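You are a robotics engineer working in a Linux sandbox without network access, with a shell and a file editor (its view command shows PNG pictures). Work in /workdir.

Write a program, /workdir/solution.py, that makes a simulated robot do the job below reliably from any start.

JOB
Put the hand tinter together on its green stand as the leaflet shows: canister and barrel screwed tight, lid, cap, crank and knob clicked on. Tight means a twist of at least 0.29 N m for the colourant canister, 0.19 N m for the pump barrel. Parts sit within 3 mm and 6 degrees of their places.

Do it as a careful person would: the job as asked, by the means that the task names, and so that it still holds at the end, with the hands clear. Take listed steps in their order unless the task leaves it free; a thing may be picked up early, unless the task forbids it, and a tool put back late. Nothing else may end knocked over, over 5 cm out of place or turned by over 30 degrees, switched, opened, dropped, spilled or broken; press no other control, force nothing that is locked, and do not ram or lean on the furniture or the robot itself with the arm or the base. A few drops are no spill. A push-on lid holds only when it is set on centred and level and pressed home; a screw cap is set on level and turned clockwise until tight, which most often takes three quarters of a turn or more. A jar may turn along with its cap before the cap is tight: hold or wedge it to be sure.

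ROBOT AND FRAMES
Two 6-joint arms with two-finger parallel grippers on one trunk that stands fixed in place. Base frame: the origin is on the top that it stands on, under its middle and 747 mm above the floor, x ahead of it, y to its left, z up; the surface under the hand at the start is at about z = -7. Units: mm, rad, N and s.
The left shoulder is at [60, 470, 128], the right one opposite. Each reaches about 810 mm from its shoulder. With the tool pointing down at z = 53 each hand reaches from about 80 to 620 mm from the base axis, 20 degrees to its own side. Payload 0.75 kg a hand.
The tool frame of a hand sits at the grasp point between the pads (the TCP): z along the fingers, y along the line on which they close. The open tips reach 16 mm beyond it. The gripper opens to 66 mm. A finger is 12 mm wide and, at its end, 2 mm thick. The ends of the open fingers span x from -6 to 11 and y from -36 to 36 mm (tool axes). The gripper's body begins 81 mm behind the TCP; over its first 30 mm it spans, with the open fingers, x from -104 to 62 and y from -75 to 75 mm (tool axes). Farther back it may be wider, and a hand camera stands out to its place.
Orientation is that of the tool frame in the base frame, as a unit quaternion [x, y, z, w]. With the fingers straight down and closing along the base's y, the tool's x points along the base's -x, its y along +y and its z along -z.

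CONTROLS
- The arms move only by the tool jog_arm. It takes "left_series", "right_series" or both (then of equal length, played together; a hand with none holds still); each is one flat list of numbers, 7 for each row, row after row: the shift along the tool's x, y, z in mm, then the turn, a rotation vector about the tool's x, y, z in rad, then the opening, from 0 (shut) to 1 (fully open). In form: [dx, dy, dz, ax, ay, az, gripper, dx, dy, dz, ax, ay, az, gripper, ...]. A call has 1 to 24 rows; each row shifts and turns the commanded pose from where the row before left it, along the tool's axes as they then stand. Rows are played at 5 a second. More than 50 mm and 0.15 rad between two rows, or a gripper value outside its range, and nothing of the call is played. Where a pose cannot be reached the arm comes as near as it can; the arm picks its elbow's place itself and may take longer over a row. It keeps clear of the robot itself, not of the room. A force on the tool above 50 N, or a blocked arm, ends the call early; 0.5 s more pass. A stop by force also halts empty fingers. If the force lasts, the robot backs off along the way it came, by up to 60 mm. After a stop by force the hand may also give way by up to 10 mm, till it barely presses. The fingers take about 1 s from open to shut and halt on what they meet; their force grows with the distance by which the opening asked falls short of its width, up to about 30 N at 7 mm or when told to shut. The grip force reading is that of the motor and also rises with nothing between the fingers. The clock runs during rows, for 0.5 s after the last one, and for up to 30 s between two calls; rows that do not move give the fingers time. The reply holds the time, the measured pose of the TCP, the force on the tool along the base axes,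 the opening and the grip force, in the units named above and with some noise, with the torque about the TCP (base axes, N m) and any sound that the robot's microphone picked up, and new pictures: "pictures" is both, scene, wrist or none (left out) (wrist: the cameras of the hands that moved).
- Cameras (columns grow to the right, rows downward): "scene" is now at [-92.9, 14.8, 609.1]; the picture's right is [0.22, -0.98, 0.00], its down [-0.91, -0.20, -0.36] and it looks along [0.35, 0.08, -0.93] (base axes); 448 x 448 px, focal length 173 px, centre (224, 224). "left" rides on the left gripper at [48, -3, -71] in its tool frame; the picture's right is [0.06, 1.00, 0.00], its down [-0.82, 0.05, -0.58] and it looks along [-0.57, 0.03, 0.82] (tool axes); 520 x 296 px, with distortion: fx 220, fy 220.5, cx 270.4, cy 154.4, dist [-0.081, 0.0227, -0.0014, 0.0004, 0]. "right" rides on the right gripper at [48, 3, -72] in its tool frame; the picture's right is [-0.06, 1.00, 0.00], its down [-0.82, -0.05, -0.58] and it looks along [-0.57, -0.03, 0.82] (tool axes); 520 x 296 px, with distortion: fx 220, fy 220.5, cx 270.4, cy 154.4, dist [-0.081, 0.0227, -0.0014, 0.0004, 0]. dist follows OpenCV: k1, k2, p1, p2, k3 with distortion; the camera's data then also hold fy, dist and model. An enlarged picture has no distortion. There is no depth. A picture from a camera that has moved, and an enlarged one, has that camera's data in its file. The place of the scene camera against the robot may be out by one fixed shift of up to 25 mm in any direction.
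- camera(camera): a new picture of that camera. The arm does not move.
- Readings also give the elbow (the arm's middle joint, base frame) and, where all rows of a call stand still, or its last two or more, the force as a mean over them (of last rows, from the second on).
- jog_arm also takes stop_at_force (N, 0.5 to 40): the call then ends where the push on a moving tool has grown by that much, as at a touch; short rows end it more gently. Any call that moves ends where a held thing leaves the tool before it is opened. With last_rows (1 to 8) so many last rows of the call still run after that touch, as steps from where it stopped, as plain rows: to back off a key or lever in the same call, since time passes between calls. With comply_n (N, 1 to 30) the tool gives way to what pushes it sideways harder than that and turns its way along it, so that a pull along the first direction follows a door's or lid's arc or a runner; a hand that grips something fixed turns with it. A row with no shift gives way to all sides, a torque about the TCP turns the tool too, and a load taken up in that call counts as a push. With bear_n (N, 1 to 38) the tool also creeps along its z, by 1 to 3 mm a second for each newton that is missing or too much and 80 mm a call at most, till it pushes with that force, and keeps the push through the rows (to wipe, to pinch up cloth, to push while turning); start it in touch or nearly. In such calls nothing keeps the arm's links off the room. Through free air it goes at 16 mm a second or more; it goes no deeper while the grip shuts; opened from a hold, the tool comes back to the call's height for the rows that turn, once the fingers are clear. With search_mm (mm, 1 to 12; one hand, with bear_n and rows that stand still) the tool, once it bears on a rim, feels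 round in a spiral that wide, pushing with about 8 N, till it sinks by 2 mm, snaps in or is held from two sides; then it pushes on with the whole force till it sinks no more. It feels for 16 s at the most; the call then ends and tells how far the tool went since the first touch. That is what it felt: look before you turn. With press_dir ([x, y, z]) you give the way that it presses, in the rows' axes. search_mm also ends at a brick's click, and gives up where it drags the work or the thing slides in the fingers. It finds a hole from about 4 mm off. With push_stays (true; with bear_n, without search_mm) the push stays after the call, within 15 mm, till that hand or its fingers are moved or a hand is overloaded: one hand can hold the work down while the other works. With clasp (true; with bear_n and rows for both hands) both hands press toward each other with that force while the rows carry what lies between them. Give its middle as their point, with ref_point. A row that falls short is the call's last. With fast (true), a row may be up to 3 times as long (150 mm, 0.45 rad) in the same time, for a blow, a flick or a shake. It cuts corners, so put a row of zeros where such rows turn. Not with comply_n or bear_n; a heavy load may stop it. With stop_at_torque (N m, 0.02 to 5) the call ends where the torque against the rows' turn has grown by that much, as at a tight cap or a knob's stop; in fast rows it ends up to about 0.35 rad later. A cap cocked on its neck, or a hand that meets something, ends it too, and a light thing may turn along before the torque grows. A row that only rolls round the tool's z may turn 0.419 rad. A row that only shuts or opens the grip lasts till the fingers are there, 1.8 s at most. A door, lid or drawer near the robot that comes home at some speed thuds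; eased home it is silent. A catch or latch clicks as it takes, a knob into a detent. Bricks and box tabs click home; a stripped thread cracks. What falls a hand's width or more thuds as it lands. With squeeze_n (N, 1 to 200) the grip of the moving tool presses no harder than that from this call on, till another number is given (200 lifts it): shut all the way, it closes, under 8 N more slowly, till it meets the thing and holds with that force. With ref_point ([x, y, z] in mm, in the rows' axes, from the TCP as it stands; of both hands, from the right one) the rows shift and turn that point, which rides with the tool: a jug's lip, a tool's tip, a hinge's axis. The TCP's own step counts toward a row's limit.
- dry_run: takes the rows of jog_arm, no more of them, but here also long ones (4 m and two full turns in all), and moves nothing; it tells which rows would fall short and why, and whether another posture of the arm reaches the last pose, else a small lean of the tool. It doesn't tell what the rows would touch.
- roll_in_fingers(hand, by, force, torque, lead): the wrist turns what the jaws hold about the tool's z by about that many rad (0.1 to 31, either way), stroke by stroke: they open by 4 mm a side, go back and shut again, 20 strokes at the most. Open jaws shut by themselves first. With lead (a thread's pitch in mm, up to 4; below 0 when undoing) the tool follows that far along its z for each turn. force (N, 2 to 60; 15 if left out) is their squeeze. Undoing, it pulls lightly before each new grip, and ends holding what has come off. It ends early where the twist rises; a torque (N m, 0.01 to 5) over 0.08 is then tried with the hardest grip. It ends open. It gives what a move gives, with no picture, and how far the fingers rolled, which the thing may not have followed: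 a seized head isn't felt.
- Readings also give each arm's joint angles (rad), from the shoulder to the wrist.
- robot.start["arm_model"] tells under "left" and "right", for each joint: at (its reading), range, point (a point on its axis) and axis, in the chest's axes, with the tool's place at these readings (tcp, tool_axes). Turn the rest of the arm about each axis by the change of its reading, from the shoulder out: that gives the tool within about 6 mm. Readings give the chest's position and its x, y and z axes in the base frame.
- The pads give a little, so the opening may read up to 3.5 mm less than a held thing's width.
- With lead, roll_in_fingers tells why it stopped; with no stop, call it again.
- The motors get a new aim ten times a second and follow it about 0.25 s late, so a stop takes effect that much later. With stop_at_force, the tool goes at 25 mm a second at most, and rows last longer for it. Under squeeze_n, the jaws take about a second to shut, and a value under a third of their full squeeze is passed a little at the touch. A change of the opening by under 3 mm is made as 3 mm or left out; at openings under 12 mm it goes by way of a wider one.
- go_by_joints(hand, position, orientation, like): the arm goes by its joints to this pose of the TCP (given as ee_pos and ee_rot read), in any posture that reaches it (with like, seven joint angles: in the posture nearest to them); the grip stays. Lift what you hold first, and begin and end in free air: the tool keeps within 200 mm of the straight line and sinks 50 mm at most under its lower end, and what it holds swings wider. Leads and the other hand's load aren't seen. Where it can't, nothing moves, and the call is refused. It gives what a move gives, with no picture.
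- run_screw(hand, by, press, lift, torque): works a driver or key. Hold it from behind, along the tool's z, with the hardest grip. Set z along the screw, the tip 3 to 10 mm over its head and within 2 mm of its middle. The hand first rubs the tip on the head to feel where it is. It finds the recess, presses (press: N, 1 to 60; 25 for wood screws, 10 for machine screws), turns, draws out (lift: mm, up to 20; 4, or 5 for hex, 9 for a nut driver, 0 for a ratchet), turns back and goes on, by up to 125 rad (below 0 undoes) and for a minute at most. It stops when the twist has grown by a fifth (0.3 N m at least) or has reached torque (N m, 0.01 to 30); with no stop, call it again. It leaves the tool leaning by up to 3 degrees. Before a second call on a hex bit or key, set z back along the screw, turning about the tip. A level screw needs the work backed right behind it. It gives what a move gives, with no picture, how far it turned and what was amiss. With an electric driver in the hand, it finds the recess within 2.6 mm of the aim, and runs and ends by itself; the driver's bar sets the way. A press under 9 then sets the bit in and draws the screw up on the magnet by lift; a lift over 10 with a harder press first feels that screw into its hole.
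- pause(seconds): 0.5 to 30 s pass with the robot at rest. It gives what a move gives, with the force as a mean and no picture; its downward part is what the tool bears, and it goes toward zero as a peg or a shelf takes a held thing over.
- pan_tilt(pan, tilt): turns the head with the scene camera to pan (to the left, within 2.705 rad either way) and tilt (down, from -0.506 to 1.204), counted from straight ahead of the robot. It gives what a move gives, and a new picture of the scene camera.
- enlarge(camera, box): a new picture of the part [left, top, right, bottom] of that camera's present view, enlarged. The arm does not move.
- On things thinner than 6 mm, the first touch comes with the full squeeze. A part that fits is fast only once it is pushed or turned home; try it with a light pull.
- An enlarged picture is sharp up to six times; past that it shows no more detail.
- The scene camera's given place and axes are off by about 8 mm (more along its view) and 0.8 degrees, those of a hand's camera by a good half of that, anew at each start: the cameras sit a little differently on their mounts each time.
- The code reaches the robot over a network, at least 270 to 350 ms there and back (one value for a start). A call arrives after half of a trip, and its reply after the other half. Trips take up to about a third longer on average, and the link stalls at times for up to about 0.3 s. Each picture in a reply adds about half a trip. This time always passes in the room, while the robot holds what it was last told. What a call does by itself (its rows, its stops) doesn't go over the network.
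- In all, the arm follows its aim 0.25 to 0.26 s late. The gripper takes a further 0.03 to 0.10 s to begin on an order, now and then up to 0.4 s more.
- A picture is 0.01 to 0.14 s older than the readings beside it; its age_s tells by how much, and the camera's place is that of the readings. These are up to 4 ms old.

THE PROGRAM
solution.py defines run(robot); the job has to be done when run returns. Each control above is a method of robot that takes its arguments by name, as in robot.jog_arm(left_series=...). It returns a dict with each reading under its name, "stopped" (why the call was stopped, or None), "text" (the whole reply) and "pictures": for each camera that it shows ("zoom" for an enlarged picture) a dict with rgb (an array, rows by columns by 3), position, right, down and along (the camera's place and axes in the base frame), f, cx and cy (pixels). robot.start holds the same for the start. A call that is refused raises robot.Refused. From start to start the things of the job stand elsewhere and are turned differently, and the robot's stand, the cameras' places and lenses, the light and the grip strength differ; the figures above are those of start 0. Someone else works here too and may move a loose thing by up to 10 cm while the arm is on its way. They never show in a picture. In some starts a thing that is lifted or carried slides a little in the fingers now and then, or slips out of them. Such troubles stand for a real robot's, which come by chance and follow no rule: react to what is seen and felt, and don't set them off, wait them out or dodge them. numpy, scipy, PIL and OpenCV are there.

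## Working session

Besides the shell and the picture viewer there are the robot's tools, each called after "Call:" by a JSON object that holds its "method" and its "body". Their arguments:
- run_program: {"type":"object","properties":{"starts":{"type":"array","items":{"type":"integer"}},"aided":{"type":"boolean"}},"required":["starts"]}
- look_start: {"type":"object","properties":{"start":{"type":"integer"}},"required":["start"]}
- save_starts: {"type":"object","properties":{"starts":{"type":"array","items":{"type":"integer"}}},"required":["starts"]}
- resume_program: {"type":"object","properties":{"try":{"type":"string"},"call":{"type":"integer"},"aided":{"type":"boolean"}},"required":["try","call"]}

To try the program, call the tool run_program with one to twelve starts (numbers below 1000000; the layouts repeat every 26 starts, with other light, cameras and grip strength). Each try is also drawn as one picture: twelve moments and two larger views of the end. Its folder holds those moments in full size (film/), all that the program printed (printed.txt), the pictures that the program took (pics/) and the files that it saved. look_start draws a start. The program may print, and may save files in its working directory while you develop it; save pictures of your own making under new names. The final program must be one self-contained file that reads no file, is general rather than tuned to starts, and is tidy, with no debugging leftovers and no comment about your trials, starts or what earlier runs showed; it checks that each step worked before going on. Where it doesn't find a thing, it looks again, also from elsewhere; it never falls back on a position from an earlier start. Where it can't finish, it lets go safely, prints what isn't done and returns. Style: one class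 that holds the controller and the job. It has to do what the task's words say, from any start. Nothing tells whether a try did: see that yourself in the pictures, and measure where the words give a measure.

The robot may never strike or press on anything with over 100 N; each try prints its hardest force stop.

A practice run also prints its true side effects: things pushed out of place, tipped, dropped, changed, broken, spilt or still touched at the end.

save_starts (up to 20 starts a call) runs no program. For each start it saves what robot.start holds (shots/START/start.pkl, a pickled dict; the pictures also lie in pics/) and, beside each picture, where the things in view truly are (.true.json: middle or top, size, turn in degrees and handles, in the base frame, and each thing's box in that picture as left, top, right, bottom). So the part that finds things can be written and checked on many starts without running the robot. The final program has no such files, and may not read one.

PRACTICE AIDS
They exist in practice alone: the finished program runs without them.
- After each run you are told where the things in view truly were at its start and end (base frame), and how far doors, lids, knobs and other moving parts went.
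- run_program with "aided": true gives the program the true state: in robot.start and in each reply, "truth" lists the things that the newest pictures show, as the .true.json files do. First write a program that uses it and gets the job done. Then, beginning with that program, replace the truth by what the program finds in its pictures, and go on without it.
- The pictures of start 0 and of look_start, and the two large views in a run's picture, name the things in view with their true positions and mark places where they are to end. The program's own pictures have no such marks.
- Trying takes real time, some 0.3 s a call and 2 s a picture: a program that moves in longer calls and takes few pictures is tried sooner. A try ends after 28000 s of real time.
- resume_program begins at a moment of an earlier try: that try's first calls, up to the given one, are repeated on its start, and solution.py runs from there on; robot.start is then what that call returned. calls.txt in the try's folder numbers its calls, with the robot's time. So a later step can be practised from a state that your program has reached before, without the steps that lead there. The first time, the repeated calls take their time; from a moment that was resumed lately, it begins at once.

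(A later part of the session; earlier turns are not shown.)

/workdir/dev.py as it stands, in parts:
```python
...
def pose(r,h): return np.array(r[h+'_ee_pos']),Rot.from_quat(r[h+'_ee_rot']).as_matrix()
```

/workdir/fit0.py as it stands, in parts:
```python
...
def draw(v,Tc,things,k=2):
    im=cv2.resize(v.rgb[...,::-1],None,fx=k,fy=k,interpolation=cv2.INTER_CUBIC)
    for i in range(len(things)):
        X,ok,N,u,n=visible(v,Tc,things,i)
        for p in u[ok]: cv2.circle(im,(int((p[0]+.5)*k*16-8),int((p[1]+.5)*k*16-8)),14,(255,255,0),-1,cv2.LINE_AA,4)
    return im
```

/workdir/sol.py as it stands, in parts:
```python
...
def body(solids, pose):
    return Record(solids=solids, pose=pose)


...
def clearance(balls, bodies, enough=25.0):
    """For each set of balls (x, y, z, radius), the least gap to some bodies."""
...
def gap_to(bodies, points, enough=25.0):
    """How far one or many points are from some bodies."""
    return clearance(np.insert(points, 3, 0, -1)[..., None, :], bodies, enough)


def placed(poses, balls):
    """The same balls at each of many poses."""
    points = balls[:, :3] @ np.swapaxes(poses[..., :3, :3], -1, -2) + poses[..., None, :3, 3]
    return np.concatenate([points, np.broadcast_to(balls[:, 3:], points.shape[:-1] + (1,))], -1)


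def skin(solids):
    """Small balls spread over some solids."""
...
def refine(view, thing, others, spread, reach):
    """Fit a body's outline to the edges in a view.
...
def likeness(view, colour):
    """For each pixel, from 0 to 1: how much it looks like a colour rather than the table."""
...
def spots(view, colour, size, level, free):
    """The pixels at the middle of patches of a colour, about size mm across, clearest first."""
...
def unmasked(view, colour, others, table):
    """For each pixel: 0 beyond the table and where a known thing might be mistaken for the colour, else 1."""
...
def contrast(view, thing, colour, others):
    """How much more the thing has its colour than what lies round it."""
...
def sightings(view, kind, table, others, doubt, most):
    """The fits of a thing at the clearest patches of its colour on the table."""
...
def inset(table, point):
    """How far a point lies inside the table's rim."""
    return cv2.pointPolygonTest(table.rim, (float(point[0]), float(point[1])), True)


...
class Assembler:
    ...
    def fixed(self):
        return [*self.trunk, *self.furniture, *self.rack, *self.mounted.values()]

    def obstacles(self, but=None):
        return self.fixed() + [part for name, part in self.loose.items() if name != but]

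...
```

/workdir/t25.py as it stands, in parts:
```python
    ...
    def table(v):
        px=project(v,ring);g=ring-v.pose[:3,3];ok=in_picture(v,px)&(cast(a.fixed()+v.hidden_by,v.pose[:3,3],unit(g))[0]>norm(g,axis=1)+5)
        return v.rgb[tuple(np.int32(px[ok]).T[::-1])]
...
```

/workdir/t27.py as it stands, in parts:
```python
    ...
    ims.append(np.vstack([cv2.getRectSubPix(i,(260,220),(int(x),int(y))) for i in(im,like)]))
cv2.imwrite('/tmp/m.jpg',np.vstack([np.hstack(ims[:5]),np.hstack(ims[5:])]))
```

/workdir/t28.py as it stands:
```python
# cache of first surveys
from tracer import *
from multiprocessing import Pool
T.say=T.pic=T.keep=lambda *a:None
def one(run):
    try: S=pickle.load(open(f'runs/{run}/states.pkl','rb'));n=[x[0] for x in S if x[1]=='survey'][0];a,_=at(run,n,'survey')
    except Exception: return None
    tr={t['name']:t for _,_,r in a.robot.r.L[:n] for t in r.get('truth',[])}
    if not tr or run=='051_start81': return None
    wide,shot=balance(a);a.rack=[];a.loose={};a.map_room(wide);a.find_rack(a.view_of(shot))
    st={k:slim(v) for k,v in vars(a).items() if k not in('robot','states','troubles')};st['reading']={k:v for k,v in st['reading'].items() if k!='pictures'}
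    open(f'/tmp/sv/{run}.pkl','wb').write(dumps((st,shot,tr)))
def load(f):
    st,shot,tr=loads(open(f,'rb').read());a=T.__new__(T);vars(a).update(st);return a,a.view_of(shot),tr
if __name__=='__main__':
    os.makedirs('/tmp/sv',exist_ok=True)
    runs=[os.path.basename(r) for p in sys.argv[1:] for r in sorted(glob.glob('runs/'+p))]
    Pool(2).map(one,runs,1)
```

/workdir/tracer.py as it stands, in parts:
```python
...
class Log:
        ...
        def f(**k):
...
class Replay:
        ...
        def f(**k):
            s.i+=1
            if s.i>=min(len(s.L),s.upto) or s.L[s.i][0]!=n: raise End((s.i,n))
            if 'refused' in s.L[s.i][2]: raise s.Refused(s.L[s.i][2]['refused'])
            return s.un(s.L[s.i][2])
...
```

```bash
cd /workdir && cat > t29.py <<'E'
# candidates for grey parts in cached surveys
from t28 import *
def one(f):
    a,v,tr=load(f);out=[];others=a.obstacles()
    for name in('barrel','canister'):
        if NAMES[name] not in tr: continue
        k=KINDS[name];c=np.array(tr[NAMES[name]]['centre']);o=tr.get(NAMES['canister' if name=='barrel' else 'barrel']);t=time.process_time()
        F=sightings(v,k,a.table,others,2.5,14);t=time.process_time()-t
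        for i,x in enumerate(F):
            if not x.shown: continue
            sl=refine(v,body(k.solids[:1],x.pose),others,[.4,.4,.4,.003,.003,.003],1)
            tb=refine(v,body(k.solids[1:],x.pose),others,[.4,.4,.4,.003,.003,.003],1)
            taken=(gap_to(a.obstacles(),x.place)<1 or clearance(placed(x.pose[None],skin(x.solids)),a.fixed())[0]<-8)
            out.append(dict(run=os.path.basename(f)[:-4],name=name,i=i,d=norm((x.place-c)[:2]),do=norm((x.place-o['centre'])[:2]) if o else 999,r=x.rating,s=x.support,ar=x.all_round,sh=x.shown,c=contrast(v,x,'grey',others),
                ss=sl.support,sar=sl.all_round,ssh=sl.shown,ts=tb.support,tar=tb.all_round,z=x.pose[2,2],lev=x.level-a.table.height,taken=taken,pose=x.pose,t=t,inset=inset(a.table,x.place)))
    return out
if __name__=='__main__':
    O=sum(Pool(2).map(one,sorted(glob.glob('/tmp/sv/*.pkl')),1),[]);pickle.dump(O,open('/tmp/grey.pkl','wb'));print(len(O))
E
time ./py t29.py
cat > t30.py <<'E'
import pickle,numpy as np
O=pickle.load(open('/tmp/grey.pkl','rb'))
def show(o): print(o['run'],o['name'][:3],'i%d d%.0f do%.0f'%(o['i'],o['d'],o['do']),*['%s%.2f'%(k,o[k]) for k in 'r s ar sh c ss sar ssh ts tar'.split()],'z%.0f lev%.0f'%(o['z'],o['lev']),'TAKEN'*bool(o['taken']))
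K=sorted({(o['run'],o['name']) for o in O});B=[]
for k in K:
    t=[o for o in O if (o['run'],o['name'])==k and o['d']<22]
    if not t: print('MISSING',k);continue
    b=max(t,key=lambda o:o['r']);B.append(b)
    if b['r']<.75 or b['i']>5: show(b)
np.set_printoptions(precision=2,suppress=True)
for k in 'r s ar sh c ss sar ssh ts tar t'.split(): print(k,np.percentile([b[k] for b in B],[0,5,25,50,95]))
print('FALSE')
for o in O:
    if o['d']>22 and o['do']>60 and o['r']>.5 and not o['taken']: show(o)
E
python3 t30.py
```

```text
1870
049_start12 bar i8 d5 do377 r0.81 s0.48 ar0.53 sh0.99 c0.86 ss0.54 sar0.55 ssh1.00 ts0.44 tar0.44 z-0 lev0 
049_start12 can i14 d5 do374 r0.94 s0.61 ar0.51 sh1.00 c0.78 ss0.69 sar0.68 ssh1.00 ts0.43 tar0.31 z0 lev0 
049_start29 bar i1 d6 do450 r0.56 s0.36 ar0.33 sh1.00 c0.74 ss0.37 sar0.38 ssh1.00 ts0.36 tar0.33 z-0 lev0 
049_start31 bar i7 d7 do461 r1.20 s0.74 ar0.75 sh1.00 c0.84 ss0.68 sar0.67 ssh1.00 ts0.79 tar0.81 z-0 lev0 
049_start31 can i7 d10 do472 r0.96 s0.59 ar0.56 sh1.00 c0.89 ss0.70 sar0.69 ssh1.00 ts0.50 tar0.44 z0 lev0 
049_start38 bar i3 d5 do378 r0.74 s0.44 ar0.48 sh0.99 c0.80 ss0.55 sar0.53 ssh1.00 ts0.34 tar0.34 z-0 lev0 
049_start38 can i6 d3 do371 r1.13 s0.67 ar0.69 sh1.00 c0.70 ss0.61 sar0.63 ssh1.00 ts0.58 tar0.53 z0 lev0 
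049_start53 can i11 d1 do400 r0.96 s0.59 ar0.56 sh1.00 c0.84 ss0.62 sar0.58 ssh1.00 ts0.58 tar0.57 z0 lev0 
049_start56 can i13 d7 do554 r0.85 s0.51 ar0.50 sh1.00 c0.87 ss0.78 sar0.77 ssh1.00 ts0.33 tar0.29 z-0 lev6 
049_start6 bar i0 d1 do336 r0.68 s0.41 ar0.44 sh1.00 c0.78 ss0.47 sar0.46 ssh1.00 ts0.33 tar0.33 z-0 lev0 
050_start32 bar i1 d5 do334 r0.66 s0.39 ar0.43 sh1.00 c0.69 ss0.45 sar0.45 ssh1.00 ts0.34 tar0.34 z-0 lev0 
MISSING ('050_start32', 'canister')
050_start55 bar i1 d2 do446 r0.65 s0.42 ar0.39 sh1.00 c0.68 ss0.65 sar0.61 ssh1.00 ts0.24 tar0.22 z-0 lev0 
050_start55 can i15 d4 do443 r1.05 s0.62 ar0.64 sh1.00 c0.90 ss0.66 sar0.63 ssh1.00 ts0.47 tar0.43 z-0 lev0 
050_start59 bar i11 d2 do491 r1.06 s0.66 ar0.66 sh1.00 c0.83 ss0.68 sar0.65 ssh1.00 ts0.67 tar0.61 z-0 lev0 
050_start62 bar i10 d9 do402 r0.77 s0.46 ar0.49 sh1.00 c0.84 ss0.49 sar0.49 ssh1.00 ts0.45 tar0.50 z-0 lev0 
050_start90 bar i4 d4 do378 r0.73 s0.43 ar0.48 sh1.00 c0.85 ss0.52 sar0.52 ssh1.00 ts0.37 tar0.36 z-0 lev0 
050_start90 can i9 d3 do371 r1.15 s0.68 ar0.69 sh1.00 c0.70 ss0.64 sar0.65 ssh1.00 ts0.58 tar0.55 z0 lev0 
051_start79 can i10 d4 do398 r0.61 s0.35 ar0.38 sh1.00 c0.92 ss0.48 sar0.50 ssh1.00 ts0.29 tar0.31 z-0 lev0 
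051_start82 can i9 d6 do554 r0.86 s0.52 ar0.52 sh1.00 c0.85 ss0.73 sar0.73 ssh1.00 ts0.37 tar0.33 z0 lev6 
051_start83 bar i4 d5 do463 r0.47 s0.59 ar0.51 sh0.54 c0.34 ss0.58 sar0.56 ssh0.35 ts0.57 tar0.46 z-0 lev0 
MISSING ('051_start83', 'canister')
051_start84 can i7 d6 do329 r1.04 s0.62 ar0.63 sh0.89 c0.81 ss0.69 sar0.72 ssh1.00 ts0.61 tar0.56 z-0 lev6 
051_start85 can i0 d7 do497 r0.53 s0.34 ar0.30 sh0.55 c0.91 ss0.29 sar0.29 ssh0.46 ts0.34 tar0.28 z-0 lev0 
051_start86 bar i13 d3 do315 r1.14 s0.70 ar0.72 sh1.00 c0.90 ss0.61 sar0.66 ssh1.00 ts0.63 tar0.58 z-0 lev0 
051_start87 can i12 d7 do448 r1.02 s0.65 ar0.58 sh1.00 c0.90 ss0.63 sar0.59 ssh1.00 ts0.69 tar0.62 z-0 lev6 
051_start88 bar i1 d9 do402 r0.74 s0.45 ar0.47 sh1.00 c0.86 ss0.47 sar0.49 ssh1.00 ts0.43 tar0.39 z-0 lev0 
051_start88 can i14 d9 do403 r1.11 s0.67 ar0.66 sh0.99 c0.88 ss0.61 sar0.64 ssh1.00 ts0.61 tar0.59 z-0 lev0 
053_start15 bar i1 d9 do205 r0.63 s0.39 ar0.39 sh1.00 c0.88 ss0.49 sar0.49 ssh1.00 ts0.30 tar0.30 z-0 lev0 
053_start18 bar i1 d7 do534 r0.71 s0.43 ar0.44 sh1.00 c0.76 ss0.55 sar0.53 ssh1.00 ts0.36 tar0.38 z-0 lev0 
054_start39 can i11 d6 do336 r1.21 s0.72 ar0.73 sh1.00 c0.91 ss0.65 sar0.61 ssh1.00 ts0.62 tar0.59 z-0 lev0 
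054_start41 bar i6 d5 do202 r1.05 s0.64 ar0.66 sh1.00 c0.85 ss0.67 sar0.70 ssh1.00 ts0.65 tar0.65 z-0 lev0 
054_start42 bar i12 d6 do335 r1.03 s0.62 ar0.65 sh1.00 c0.85 ss0.68 sar0.65 ssh1.00 ts0.63 tar0.70 z-0 lev0 
054_start42 can i11 d6 do334 r0.87 s0.54 ar0.51 sh0.94 c0.80 ss0.56 sar0.53 ssh0.85 ts0.53 tar0.52 z-0 lev0 
054_start43 bar i10 d5 do543 r1.10 s0.66 ar0.70 sh1.00 c0.90 ss0.66 sar0.70 ssh1.00 ts0.60 tar0.55 z-0 lev0 
054_start46 bar i2 d5 do403 r0.44 s0.26 ar0.28 sh1.00 c0.80 ss0.39 sar0.40 ssh1.00 ts0.13 tar0.12 z-0 lev0 
054_start47 bar i10 d7 do273 r0.77 s0.44 ar0.51 sh1.00 c0.83 ss0.57 sar0.58 ssh1.00 ts0.34 tar0.39 z-0 lev0 
054_start48 bar i8 d3 do189 r0.96 s0.59 ar0.61 sh0.89 c0.86 ss0.65 sar0.62 ssh1.00 ts0.55 tar0.55 z-0 lev0 
057_start106 can i9 d2 do424 r1.01 s0.61 ar0.61 sh1.00 c0.88 ss0.65 sar0.61 ssh1.00 ts0.44 tar0.41 z0 lev0 
057_start107 bar i1 d5 do450 r0.51 s0.34 ar0.30 sh1.00 c0.70 ss0.30 sar0.32 ssh1.00 ts0.36 tar0.29 z-0 lev0 
057_start109 bar i6 d7 do460 r1.13 s0.72 ar0.69 sh1.00 c0.85 ss0.64 sar0.60 ssh1.00 ts0.80 tar0.80 z-0 lev0 
057_start110 bar i16 d2 do335 r1.24 s0.77 ar0.77 sh1.00 c0.88 ss0.66 sar0.69 ssh1.00 ts0.74 tar0.63 z-0 lev0 
057_start110 can i8 d3 do339 r1.10 s0.70 ar0.63 sh1.00 c0.79 ss0.71 sar0.68 ssh1.00 ts0.71 tar0.61 z0 lev0 
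057_start112 can i0 d2 do312 r0.75 s0.47 ar0.43 sh1.00 c0.88 ss0.54 sar0.49 ssh1.00 ts0.42 tar0.41 z-0 lev0 
057_start113 bar i13 d3 do443 r1.25 s0.78 ar0.77 sh0.94 c0.88 ss0.74 sar0.72 ssh1.00 ts0.79 tar0.76 z-0 lev0 
057_start114 bar i1 d9 do400 r0.62 s0.38 ar0.39 sh1.00 c0.85 ss0.43 sar0.43 ssh1.00 ts0.35 tar0.38 z-0 lev0 
057_start115 can i11 d2 do151 r1.12 s0.66 ar0.69 sh1.00 c0.95 ss0.66 sar0.71 ssh1.00 ts0.52 tar0.51 z-0 lev0 
057_start116 can i17 d5 do368 r1.06 s0.64 ar0.64 sh1.00 c0.76 ss0.63 sar0.63 ssh1.00 ts0.52 tar0.41 z0 lev6 
r [0.44 0.63 0.88 1.01 1.24]
s [0.26 0.39 0.55 0.62 0.77]
ar [0.28 0.39 0.52 0.61 0.77]
sh [0.54 0.91 1.   1.   1.  ]
c [0.34 0.71 0.82 0.86 0.92]
ss [0.29 0.47 0.59 0.65 0.74]
sar [0.29 0.43 0.57 0.64 0.74]
ssh [0.35 1.   1.   1.   1.  ]
ts [0.13 0.32 0.45 0.57 0.79]
tar [0.12 0.29 0.43 0.53 0.76]
t [0.73 1.44 2.78 4.19 6.2 ]
FALSE
049_start12 can i1 d112 do273 r0.56 s0.36 ar0.36 sh1.00 c0.60 ss0.53 sar0.50 ssh1.00 ts0.26 tar0.26 z-0 lev70 
049_start12 can i9 d113 do273 r0.59 s0.37 ar0.36 sh1.00 c0.64 ss0.53 sar0.51 ssh1.00 ts0.25 tar0.25 z0 lev70 
049_start12 can i12 d113 do273 r0.60 s0.37 ar0.36 sh1.00 c0.64 ss0.52 sar0.50 ssh1.00 ts0.25 tar0.25 z0 lev70 
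049_start29 can i3 d503 do175 r0.54 s0.50 ar0.37 sh0.53 c0.48 ss0.34 sar0.39 ssh0.56 ts0.49 tar0.30 z0 lev0 
049_start31 can i1 d771 do591 r0.55 s0.51 ar0.36 sh0.95 c0.50 ss0.32 sar0.36 ssh0.89 ts0.52 tar0.35 z0 lev0 
049_start31 can i2 d773 do592 r0.55 s0.51 ar0.36 sh0.95 c0.50 ss0.33 sar0.36 ssh0.91 ts0.52 tar0.35 z0 lev0 
049_start31 can i3 d731 do585 r0.70 s0.46 ar0.42 sh0.75 c0.61 ss0.27 sar0.31 ssh0.68 ts0.47 tar0.40 z0 lev0 
049_start31 can i4 d733 do585 r0.70 s0.47 ar0.42 sh0.75 c0.62 ss0.27 sar0.30 ssh0.68 ts0.47 tar0.39 z0 lev0 
049_start31 can i5 d771 do591 r0.55 s0.50 ar0.36 sh0.95 c0.50 ss0.32 sar0.36 ssh0.89 ts0.52 tar0.35 z0 lev0 
049_start33 bar i4 d333 do472 r0.54 s0.34 ar0.37 sh1.00 c0.61 ss0.46 sar0.44 ssh1.00 ts0.21 tar0.20 z-0 lev0 
049_start35 bar i2 d25 do424 r0.95 s0.57 ar0.60 sh0.95 c0.82 ss0.66 sar0.68 ssh1.00 ts0.47 tar0.38 z-0 lev20 
049_start35 can i1 d359 do574 r0.53 s0.45 ar0.37 sh0.51 c0.51 ss0.44 sar0.38 ssh0.91 ts0.22 tar0.27 z-0 lev0 
049_start38 can i4 d628 do472 r0.76 s0.69 ar0.44 sh0.44 c0.61 ss0.61 sar0.53 ssh0.44 ts0.62 tar0.35 z0 lev0 
049_start52 bar i4 d348 do332 r0.51 s0.44 ar0.36 sh0.50 c0.52 ss0.40 sar0.31 ssh0.46 ts0.41 tar0.38 z-0 lev0 
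049_start52 can i3 d197 do403 r0.55 s0.49 ar0.33 sh0.57 c0.52 ss0.36 sar0.32 ssh0.55 ts0.45 tar0.32 z0 lev0 
049_start52 can i5 d338 do359 r0.52 s0.65 ar0.36 sh0.41 c0.52 ss0.47 sar0.34 ssh0.41 ts0.66 tar0.36 z-0 lev0 
049_start52 can i15 d36 do265 r0.50 s0.30 ar0.31 sh1.00 c0.79 ss0.41 sar0.41 ssh1.00 ts0.23 tar0.23 z0 lev70 
049_start54 can i1 d728 do540 r0.51 s0.60 ar0.30 sh0.37 c0.84 ss0.48 sar0.29 ssh0.36 ts0.68 tar0.35 z0 lev0 
049_start54 can i4 d307 do709 r0.56 s0.49 ar0.37 sh0.54 c0.51 ss0.53 sar0.46 ssh0.45 ts0.34 tar0.24 z0 lev0 
049_start54 can i10 d74 do385 r0.50 s0.28 ar0.32 sh1.00 c0.73 ss0.40 sar0.39 ssh1.00 ts0.15 tar0.16 z0 lev70 
049_start54 can i13 d73 do386 r0.54 s0.30 ar0.34 sh1.00 c0.74 ss0.44 sar0.43 ssh1.00 ts0.16 tar0.17 z-0 lev70 
049_start6 can i3 d433 do609 r0.65 s0.53 ar0.42 sh0.50 c0.54 ss0.47 sar0.48 ssh0.65 ts0.59 tar0.45 z0 lev0 
050_start32 bar i0 d588 do456 r0.52 s0.41 ar0.33 sh0.59 c0.56 ss0.35 sar0.35 ssh0.85 ts0.33 tar0.24 z-0 lev0 
050_start32 bar i7 d497 do164 r0.54 s0.40 ar0.36 sh0.86 c0.57 ss0.36 sar0.33 ssh0.82 ts0.46 tar0.49 z-0 lev0 
050_start55 can i1 d543 do173 r0.69 s0.55 ar0.35 sh0.52 c0.60 ss0.39 sar0.35 ssh0.54 ts0.53 tar0.32 z0 lev0 
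050_start55 can i2 d313 do443 r0.57 s0.46 ar0.29 sh0.69 c0.59 ss0.28 sar0.25 ssh0.73 ts0.50 tar0.33 z0 lev0 
050_start55 can i3 d562 do178 r0.88 s0.63 ar0.51 sh0.51 c0.60 ss0.57 sar0.52 ssh0.53 ts0.53 tar0.30 z0 lev0 
050_start55 can i4 d313 do444 r0.57 s0.46 ar0.29 sh0.69 c0.59 ss0.28 sar0.25 ssh0.73 ts0.50 tar0.33 z0 lev0 
050_start55 can i5 d313 do444 r0.57 s0.46 ar0.29 sh0.69 c0.59 ss0.27 sar0.25 ssh0.73 ts0.50 tar0.33 z0 lev0 
050_start57 can i1 d757 do587 r0.57 s0.50 ar0.29 sh0.45 c0.79 ss0.36 sar0.29 ssh0.49 ts0.62 tar0.34 z-0 lev0 
050_start58 can i2 d531 do210 r0.64 s0.45 ar0.31 sh0.57 c0.72 ss0.36 sar0.33 ssh0.51 ts0.41 tar0.28 z0 lev0 
050_start58 can i3 d531 do210 r0.63 s0.45 ar0.31 sh0.57 c0.72 ss0.35 sar0.33 ssh0.51 ts0.41 tar0.28 z0 lev0 
050_start58 can i5 d531 do210 r0.63 s0.45 ar0.31 sh0.57 c0.72 ss0.35 sar0.33 ssh0.51 ts0.41 tar0.28 z0 lev0 
050_start58 can i6 d397 do598 r0.99 s0.69 ar0.55 sh0.50 c0.63 ss0.80 sar0.69 ssh0.34 ts0.55 tar0.44 z0 lev0 
050_start59 bar i13 d45 do502 r0.60 s0.39 ar0.35 sh1.00 c0.68 ss0.50 sar0.46 ssh1.00 ts0.31 tar0.25 z-0 lev70 
050_start60 bar i10 d544 do509 r0.70 s0.43 ar0.44 sh0.88 c0.91 ss0.51 sar0.49 ssh0.86 ts0.31 tar0.22 z-0 lev0 
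050_start60 bar i11 d420 do483 r0.65 s0.46 ar0.35 sh0.88 c0.69 ss0.30 sar0.31 ssh0.85 ts0.55 tar0.40 z-0 lev0 
050_start60 bar i12 d416 do484 r0.53 s0.40 ar0.30 sh0.89 c0.60 ss0.33 sar0.31 ssh0.85 ts0.47 tar0.38 z-0 lev0 
050_start60 bar i13 d419 do483 r0.65 s0.47 ar0.34 sh0.88 c0.68 ss0.29 sar0.30 ssh0.85 ts0.57 tar0.43 z-0 lev0 
050_start61 bar i3 d23 do425 r0.85 s0.51 ar0.55 sh0.95 c0.83 ss0.60 sar0.61 ssh1.00 ts0.42 tar0.32 z-0 lev20 
050_start62 bar i15 d402 do299 r0.53 s0.61 ar0.37 sh0.44 c0.51 ss0.50 sar0.41 ssh0.43 ts0.62 tar0.34 z-0 lev70 
050_start63 can i1 d537 do667 r0.51 s0.36 ar0.26 sh0.71 c0.74 ss0.27 sar0.29 ssh0.61 ts0.32 tar0.25 z0 lev0 
050_start63 can i2 d318 do357 r0.60 s0.44 ar0.28 sh0.51 c0.70 ss0.37 sar0.29 ssh0.49 ts0.49 tar0.30 z-0 lev0 
050_start63 can i4 d314 do356 r0.66 s0.45 ar0.33 sh0.52 c0.70 ss0.37 sar0.30 ssh0.49 ts0.51 tar0.37 z-0 lev0 
050_start63 can i9 d537 do667 r0.51 s0.35 ar0.26 sh0.71 c0.74 ss0.27 sar0.29 ssh0.61 ts0.32 tar0.25 z0 lev0 
050_start64 can i1 d66 do346 r0.58 s0.47 ar0.43 sh1.00 c0.51 ss0.50 sar0.48 ssh1.00 ts0.36 tar0.25 z-0 lev70 
050_start78 can i10 d35 do269 r0.57 s0.35 ar0.33 sh1.00 c0.72 ss0.37 sar0.36 ssh1.00 ts0.34 tar0.30 z0 lev70 
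050_start78 can i13 d36 do269 r0.56 s0.35 ar0.32 sh1.00 c0.72 ss0.38 sar0.37 ssh1.00 ts0.34 tar0.30 z0 lev70 
050_start90 can i4 d630 do471 r0.67 s0.62 ar0.35 sh0.43 c0.72 ss0.44 sar0.37 ssh0.42 ts0.75 tar0.52 z-0 lev0 
051_start104 can i14 d311 do353 r0.65 s0.83 ar0.49 sh0.34 c0.82 ss0.74 sar0.55 ssh0.30 ts0.79 tar0.41 z-0 lev0 
051_start82 can i2 d624 do211 r0.66 s0.53 ar0.29 sh0.49 c0.65 ss0.31 sar0.29 ssh0.58 ts0.56 tar0.32 z0 lev0 
051_start82 can i4 d623 do211 r0.67 s0.52 ar0.30 sh0.49 c0.65 ss0.32 sar0.29 ssh0.56 ts0.54 tar0.31 z0 lev0 
051_start84 bar i10 d242 do94 r0.52 s0.44 ar0.48 sh0.97 c0.51 ss0.42 sar0.44 ssh1.00 ts0.35 tar0.38 z-1 lev70 
051_start84 can i2 d437 do588 r0.52 s0.52 ar0.44 sh0.46 c0.47 ss0.54 sar0.43 ssh0.28 ts0.47 tar0.39 z-0 lev0 
051_start84 can i3 d437 do588 r0.52 s0.52 ar0.44 sh0.46 c0.47 ss0.54 sar0.43 ssh0.28 ts0.47 tar0.39 z-0 lev0 
051_start84 can i8 d78 do259 r0.54 s0.32 ar0.33 sh1.00 c0.68 ss0.46 sar0.47 ssh1.00 ts0.21 tar0.19 z-0 lev70 
051_start86 bar i10 d544 do509 r0.65 s0.42 ar0.39 sh0.85 c0.84 ss0.44 sar0.42 ssh0.81 ts0.33 tar0.23 z-0 lev0 
051_start86 bar i11 d544 do509 r0.65 s0.42 ar0.39 sh0.85 c0.84 ss0.45 sar0.42 ssh0.81 ts0.33 tar0.23 z-0 lev0 
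051_start86 bar i12 d544 do509 r0.65 s0.42 ar0.39 sh0.85 c0.84 ss0.45 sar0.42 ssh0.81 ts0.33 tar0.23 z-0 lev0 
051_start86 can i1 d546 do324 r0.66 s0.52 ar0.30 sh0.52 c0.63 ss0.34 sar0.28 ssh0.55 ts0.52 tar0.29 z0 lev0 
051_start86 can i2 d546 do324 r0.66 s0.52 ar0.29 sh0.52 c0.63 ss0.34 sar0.28 ssh0.55 ts0.52 tar0.29 z0 lev0 
051_start87 bar i2 d28 do421 r0.89 s0.51 ar0.59 sh0.95 c0.85 ss0.61 sar0.66 ssh1.00 ts0.40 tar0.34 z-0 lev20 
051_start87 can i7 d255 do693 r0.50 s0.49 ar0.47 sh0.75 c0.41 ss0.49 sar0.48 ssh1.00 ts0.34 tar0.33 z-0 lev0 
051_start87 can i10 d38 do446 r0.61 s0.39 ar0.34 sh1.00 c0.81 ss0.40 sar0.37 ssh1.00 ts0.38 tar0.32 z0 lev70 
051_start88 can i3 d157 do250 r0.57 s0.38 ar0.31 sh1.00 c0.78 ss0.30 sar0.30 ssh1.00 ts0.38 tar0.32 z0 lev70 
051_start88 can i6 d589 do203 r0.76 s0.57 ar0.41 sh0.59 c0.61 ss0.56 sar0.48 ssh0.58 ts0.43 tar0.32 z0 lev0 
051_start88 can i7 d590 do203 r0.77 s0.58 ar0.41 sh0.59 c0.61 ss0.57 sar0.49 ssh0.58 ts0.43 tar0.32 z0 lev0 
051_start88 can i8 d590 do203 r0.78 s0.58 ar0.41 sh0.59 c0.61 ss0.56 sar0.48 ssh0.58 ts0.43 tar0.33 z0 lev0 
051_start88 can i11 d158 do249 r0.54 s0.37 ar0.28 sh1.00 c0.79 ss0.30 sar0.27 ssh1.00 ts0.36 tar0.28 z0 lev70 
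051_start88 can i16 d161 do247 r0.59 s0.39 ar0.32 sh1.00 c0.78 ss0.35 sar0.32 ssh1.00 ts0.35 tar0.28 z0 lev70 
053_start14 bar i15 d381 do222 r0.51 s0.30 ar0.34 sh1.00 c0.88 ss0.36 sar0.37 ssh1.00 ts0.26 tar0.24 z-0 lev70 
053_start14 bar i16 d448 do224 r0.53 s0.34 ar0.31 sh0.85 c0.89 ss0.40 sar0.34 ssh0.82 ts0.26 tar0.18 z-0 lev0 
053_start14 bar i17 d445 do213 r0.56 s0.33 ar0.36 sh1.00 c0.83 ss0.42 sar0.41 ssh1.00 ts0.29 tar0.30 z-0 lev6 
053_start14 bar i18 d381 do222 r0.51 s0.29 ar0.34 sh1.00 c0.88 ss0.36 sar0.37 ssh1.00 ts0.26 tar0.24 z-0 lev70 
053_start14 bar i19 d447 do224 r0.66 s0.40 ar0.42 sh0.85 c0.90 ss0.38 sar0.32 ssh0.82 ts0.25 tar0.17 z-0 lev0 
053_start14 bar i20 d445 do213 r0.56 s0.33 ar0.36 sh1.00 c0.82 ss0.43 sar0.42 ssh1.00 ts0.30 tar0.31 z-0 lev6 
053_start14 bar i21 d382 do222 r0.50 s0.31 ar0.32 sh1.00 c0.89 ss0.38 sar0.37 ssh1.00 ts0.29 tar0.27 z-0 lev70 
053_start14 bar i23 d429 do220 r0.55 s0.32 ar0.36 sh1.00 c0.89 ss0.44 sar0.46 ssh1.00 ts0.25 tar0.19 z-0 lev20 
053_start14 can i12 d230 do379 r0.53 s0.32 ar0.32 sh1.00 c0.88 ss0.34 sar0.35 ssh1.00 ts0.31 tar0.28 z-0 lev70 
053_start14 can i14 d230 do379 r0.53 s0.32 ar0.32 sh1.00 c0.88 ss0.34 sar0.35 ssh1.00 ts0.31 tar0.28 z-0 lev70 
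053_start15 bar i4 d446 do328 r0.67 s0.43 ar0.43 sh0.80 c0.63 ss0.59 sar0.56 ssh0.67 ts0.33 tar0.31 z-0 lev0 
053_start15 bar i6 d446 do328 r0.67 s0.43 ar0.43 sh0.80 c0.63 ss0.58 sar0.56 ssh0.67 ts0.32 tar0.30 z-0 lev0 
053_start15 bar i8 d382 do326 r0.96 s0.57 ar0.62 sh0.54 c0.74 ss0.66 sar0.67 ssh0.51 ts0.43 tar0.35 z-0 lev0 
053_start15 can i1 d382 do298 r0.57 s0.50 ar0.29 sh0.51 c0.56 ss0.38 sar0.29 ssh0.48 ts0.49 tar0.28 z-0 lev0 
053_start15 can i5 d353 do308 r0.71 s0.64 ar0.39 sh0.45 c0.62 ss0.59 sar0.45 ssh0.39 ts0.56 tar0.34 z0 lev0 
053_start16 can i3 d533 do551 r0.55 s0.39 ar0.27 sh0.85 c0.70 ss0.47 sar0.43 ssh0.68 ts0.26 tar0.19 z0 lev0 
053_start16 can i8 d468 do635 r0.60 s0.66 ar0.34 sh0.39 c0.64 ss0.45 sar0.34 ssh0.40 ts0.67 tar0.37 z-0 lev0 
053_start16 can i14 d66 do336 r0.55 s0.33 ar0.33 sh1.00 c0.72 ss0.30 sar0.32 ssh1.00 ts0.34 tar0.34 z-0 lev70 
053_start20 can i2 d646 do373 r0.58 s0.43 ar0.27 sh0.54 c0.68 ss0.35 sar0.27 ssh0.52 ts0.48 tar0.29 z-0 lev0 
053_start20 can i4 d646 do373 r0.57 s0.42 ar0.26 sh0.54 c0.68 ss0.35 sar0.26 ssh0.52 ts0.48 tar0.29 z-0 lev0 
054_start39 can i1 d580 do453 r0.53 s0.44 ar0.24 sh0.59 c0.60 ss0.27 sar0.23 ssh0.68 ts0.46 tar0.26 z0 lev0 
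054_start42 can i2 d70 do335 r0.53 s0.31 ar0.32 sh1.00 c0.76 ss0.39 sar0.41 ssh1.00 ts0.26 tar0.23 z-0 lev70 
054_start42 can i13 d70 do336 r0.54 s0.32 ar0.33 sh1.00 c0.75 ss0.39 sar0.41 ssh1.00 ts0.25 tar0.23 z-0 lev70 
054_start43 bar i12 d38 do563 r0.65 s0.37 ar0.43 sh1.00 c0.76 ss0.56 sar0.57 ssh1.00 ts0.19 tar0.15 z-0 lev70 
054_start43 bar i15 d38 do563 r0.62 s0.36 ar0.42 sh1.00 c0.77 ss0.55 sar0.55 ssh1.00 ts0.19 tar0.15 z-0 lev70 
054_start43 bar i18 d37 do563 r0.67 s0.41 ar0.42 sh1.00 c0.76 ss0.45 sar0.45 ssh1.00 ts0.34 tar0.25 z-0 lev70 
054_start43 can i1 d852 do385 r0.59 s0.42 ar0.29 sh0.54 c0.65 ss0.32 sar0.28 ssh0.58 ts0.51 tar0.31 z0 lev0 
054_start43 can i2 d852 do385 r0.59 s0.42 ar0.29 sh0.54 c0.65 ss0.32 sar0.28 ssh0.58 ts0.51 tar0.31 z0 lev0 
054_start47 bar i12 d52 do248 r0.52 s0.31 ar0.33 sh1.00 c0.73 ss0.36 sar0.35 ssh1.00 ts0.28 tar0.23 z-0 lev70 
054_start47 bar i15 d52 do247 r0.56 s0.35 ar0.34 sh1.00 c0.71 ss0.32 sar0.31 ssh1.00 ts0.36 tar0.31 z-0 lev70 
054_start48 can i2 d584 do533 r0.63 s0.50 ar0.42 sh0.67 c0.54 ss0.43 sar0.43 ssh0.76 ts0.39 tar0.25 z-0 lev0 
054_start48 can i3 d583 do533 r0.54 s0.43 ar0.35 sh0.67 c0.54 ss0.31 sar0.36 ssh0.76 ts0.39 tar0.25 z0 lev0 
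054_start75 bar i14 d309 do61 r0.57 s0.30 ar0.40 sh1.00 c0.76 ss0.40 sar0.43 ssh1.00 ts0.22 tar0.25 z-0 lev70 
057_start106 can i1 d693 do538 r0.62 s0.45 ar0.29 sh0.57 c0.65 ss0.31 sar0.28 ssh0.57 ts0.44 tar0.29 z0 lev0 
057_start106 can i2 d680 do539 r0.69 s0.51 ar0.33 sh0.56 c0.67 ss0.40 sar0.36 ssh0.55 ts0.46 tar0.30 z0 lev0 
057_start106 can i5 d562 do627 r0.58 s0.72 ar0.36 sh0.36 c0.81 ss0.53 sar0.37 ssh0.34 ts0.75 tar0.41 z0 lev0 
057_start107 can i2 d313 do441 r0.64 s0.47 ar0.31 sh0.54 c0.75 ss0.43 sar0.34 ssh0.56 ts0.50 tar0.28 z-0 lev0 
057_start107 can i3 d313 do441 r0.64 s0.47 ar0.31 sh0.54 c0.75 ss0.43 sar0.34 ssh0.56 ts0.50 tar0.28 z-0 lev0 
057_start107 can i5 d313 do441 r0.64 s0.47 ar0.31 sh0.54 c0.75 ss0.43 sar0.34 ssh0.56 ts0.50 tar0.28 z-0 lev0 
057_start108 can i2 d603 do222 r0.53 s0.50 ar0.28 sh0.44 c0.61 ss0.35 sar0.27 ssh0.50 ts0.65 tar0.35 z-0 lev0 
057_start110 can i6 d62 do399 r1.03 s0.56 ar0.67 sh0.79 c0.73 ss0.76 sar0.77 ssh1.00 ts0.16 tar0.12 z-0 lev6 
057_start110 can i9 d62 do399 r0.97 s0.52 ar0.64 sh0.80 c0.72 ss0.68 sar0.70 ssh1.00 ts0.17 tar0.14 z-0 lev6 
057_start111 bar i10 d45 do504 r0.52 s0.30 ar0.35 sh1.00 c0.71 ss0.41 sar0.41 ssh1.00 ts0.25 tar0.25 z-0 lev70 
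057_start111 bar i13 d45 do504 r0.54 s0.31 ar0.36 sh1.00 c0.73 ss0.42 sar0.42 ssh1.00 ts0.26 tar0.24 z-0 lev70 
057_start113 bar i3 d23 do425 r0.92 s0.55 ar0.59 sh0.94 c0.85 ss0.62 sar0.65 ssh1.00 ts0.48 tar0.37 z-0 lev20 
057_start113 bar i14 d154 do460 r0.51 s0.40 ar0.38 sh0.91 c0.53 ss0.45 sar0.41 ssh0.81 ts0.31 tar0.28 z-0 lev0 
057_start113 can i1 d446 do557 r0.56 s0.46 ar0.29 sh0.58 c0.59 ss0.30 sar0.27 ssh0.62 ts0.46 tar0.30 z0 lev0 
057_start113 can i2 d449 do558 r0.55 s0.45 ar0.28 sh0.58 c0.59 ss0.31 sar0.28 ssh0.62 ts0.45 tar0.27 z0 lev0 
057_start113 can i3 d226 do583 r0.68 s0.45 ar0.37 sh0.62 c0.85 ss0.31 sar0.33 ssh0.62 ts0.42 tar0.37 z0 lev0 
057_start113 can i7 d446 do557 r0.56 s0.46 ar0.29 sh0.58 c0.59 ss0.30 sar0.27 ssh0.62 ts0.46 tar0.30 z0 lev0 
057_start115 can i2 d329 do361 r0.62 s0.52 ar0.32 sh0.45 c0.65 ss0.40 sar0.31 ssh0.47 ts0.62 tar0.38 z-0 lev0 
057_start115 can i9 d40 do165 r0.64 s0.38 ar0.39 sh1.00 c0.80 ss0.51 sar0.51 ssh1.00 ts0.36 tar0.31 z-0 lev70 
057_start115 can i13 d40 do165 r0.64 s0.37 ar0.39 sh1.00 c0.80 ss0.51 sar0.51 ssh1.00 ts0.36 tar0.31 z-0 lev70 
real	4m52.188s
user	9m30.475s
sys	0m0.588s
```

```bash
cd /workdir && cat > t31.py <<'E'
from t28 import *
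O=pickle.load(open('/tmp/grey.pkl','rb'));ims=[]
for run in sys.argv[1:]:
    a,v,tr=load(f'/tmp/sv/{run}.pkl');others=a.obstacles();free=unmasked(v,'grey',others,a.table)
    F=[body(KINDS[o['name']].solids,o['pose']) for o in O if o['run']==run and o['r']>.6]
    im=draw(v,F+[f for f in a.furniture if f.solids is LEAFLET],2,others=False)
    like=np.uint8(np.dstack([255*np.float32(likeness(v,'grey'))]*2+[255-255*free]))
    for i,p in enumerate(spots(v,'grey',32,a.table.height,free)[:14]): cv2.putText(like,str(i),tuple(np.int32(p).tolist()),0,1.5,(255,0,255),4)
    ims.append(np.hstack([cv2.resize(i,(620,420),interpolation=cv2.INTER_AREA) for i in(im,like)]))
cv2.imwrite('/tmp/m.jpg',np.vstack(ims))
E
./py t31.py 054_start42 053_start15 050_start32
```

```text
(no output)
```

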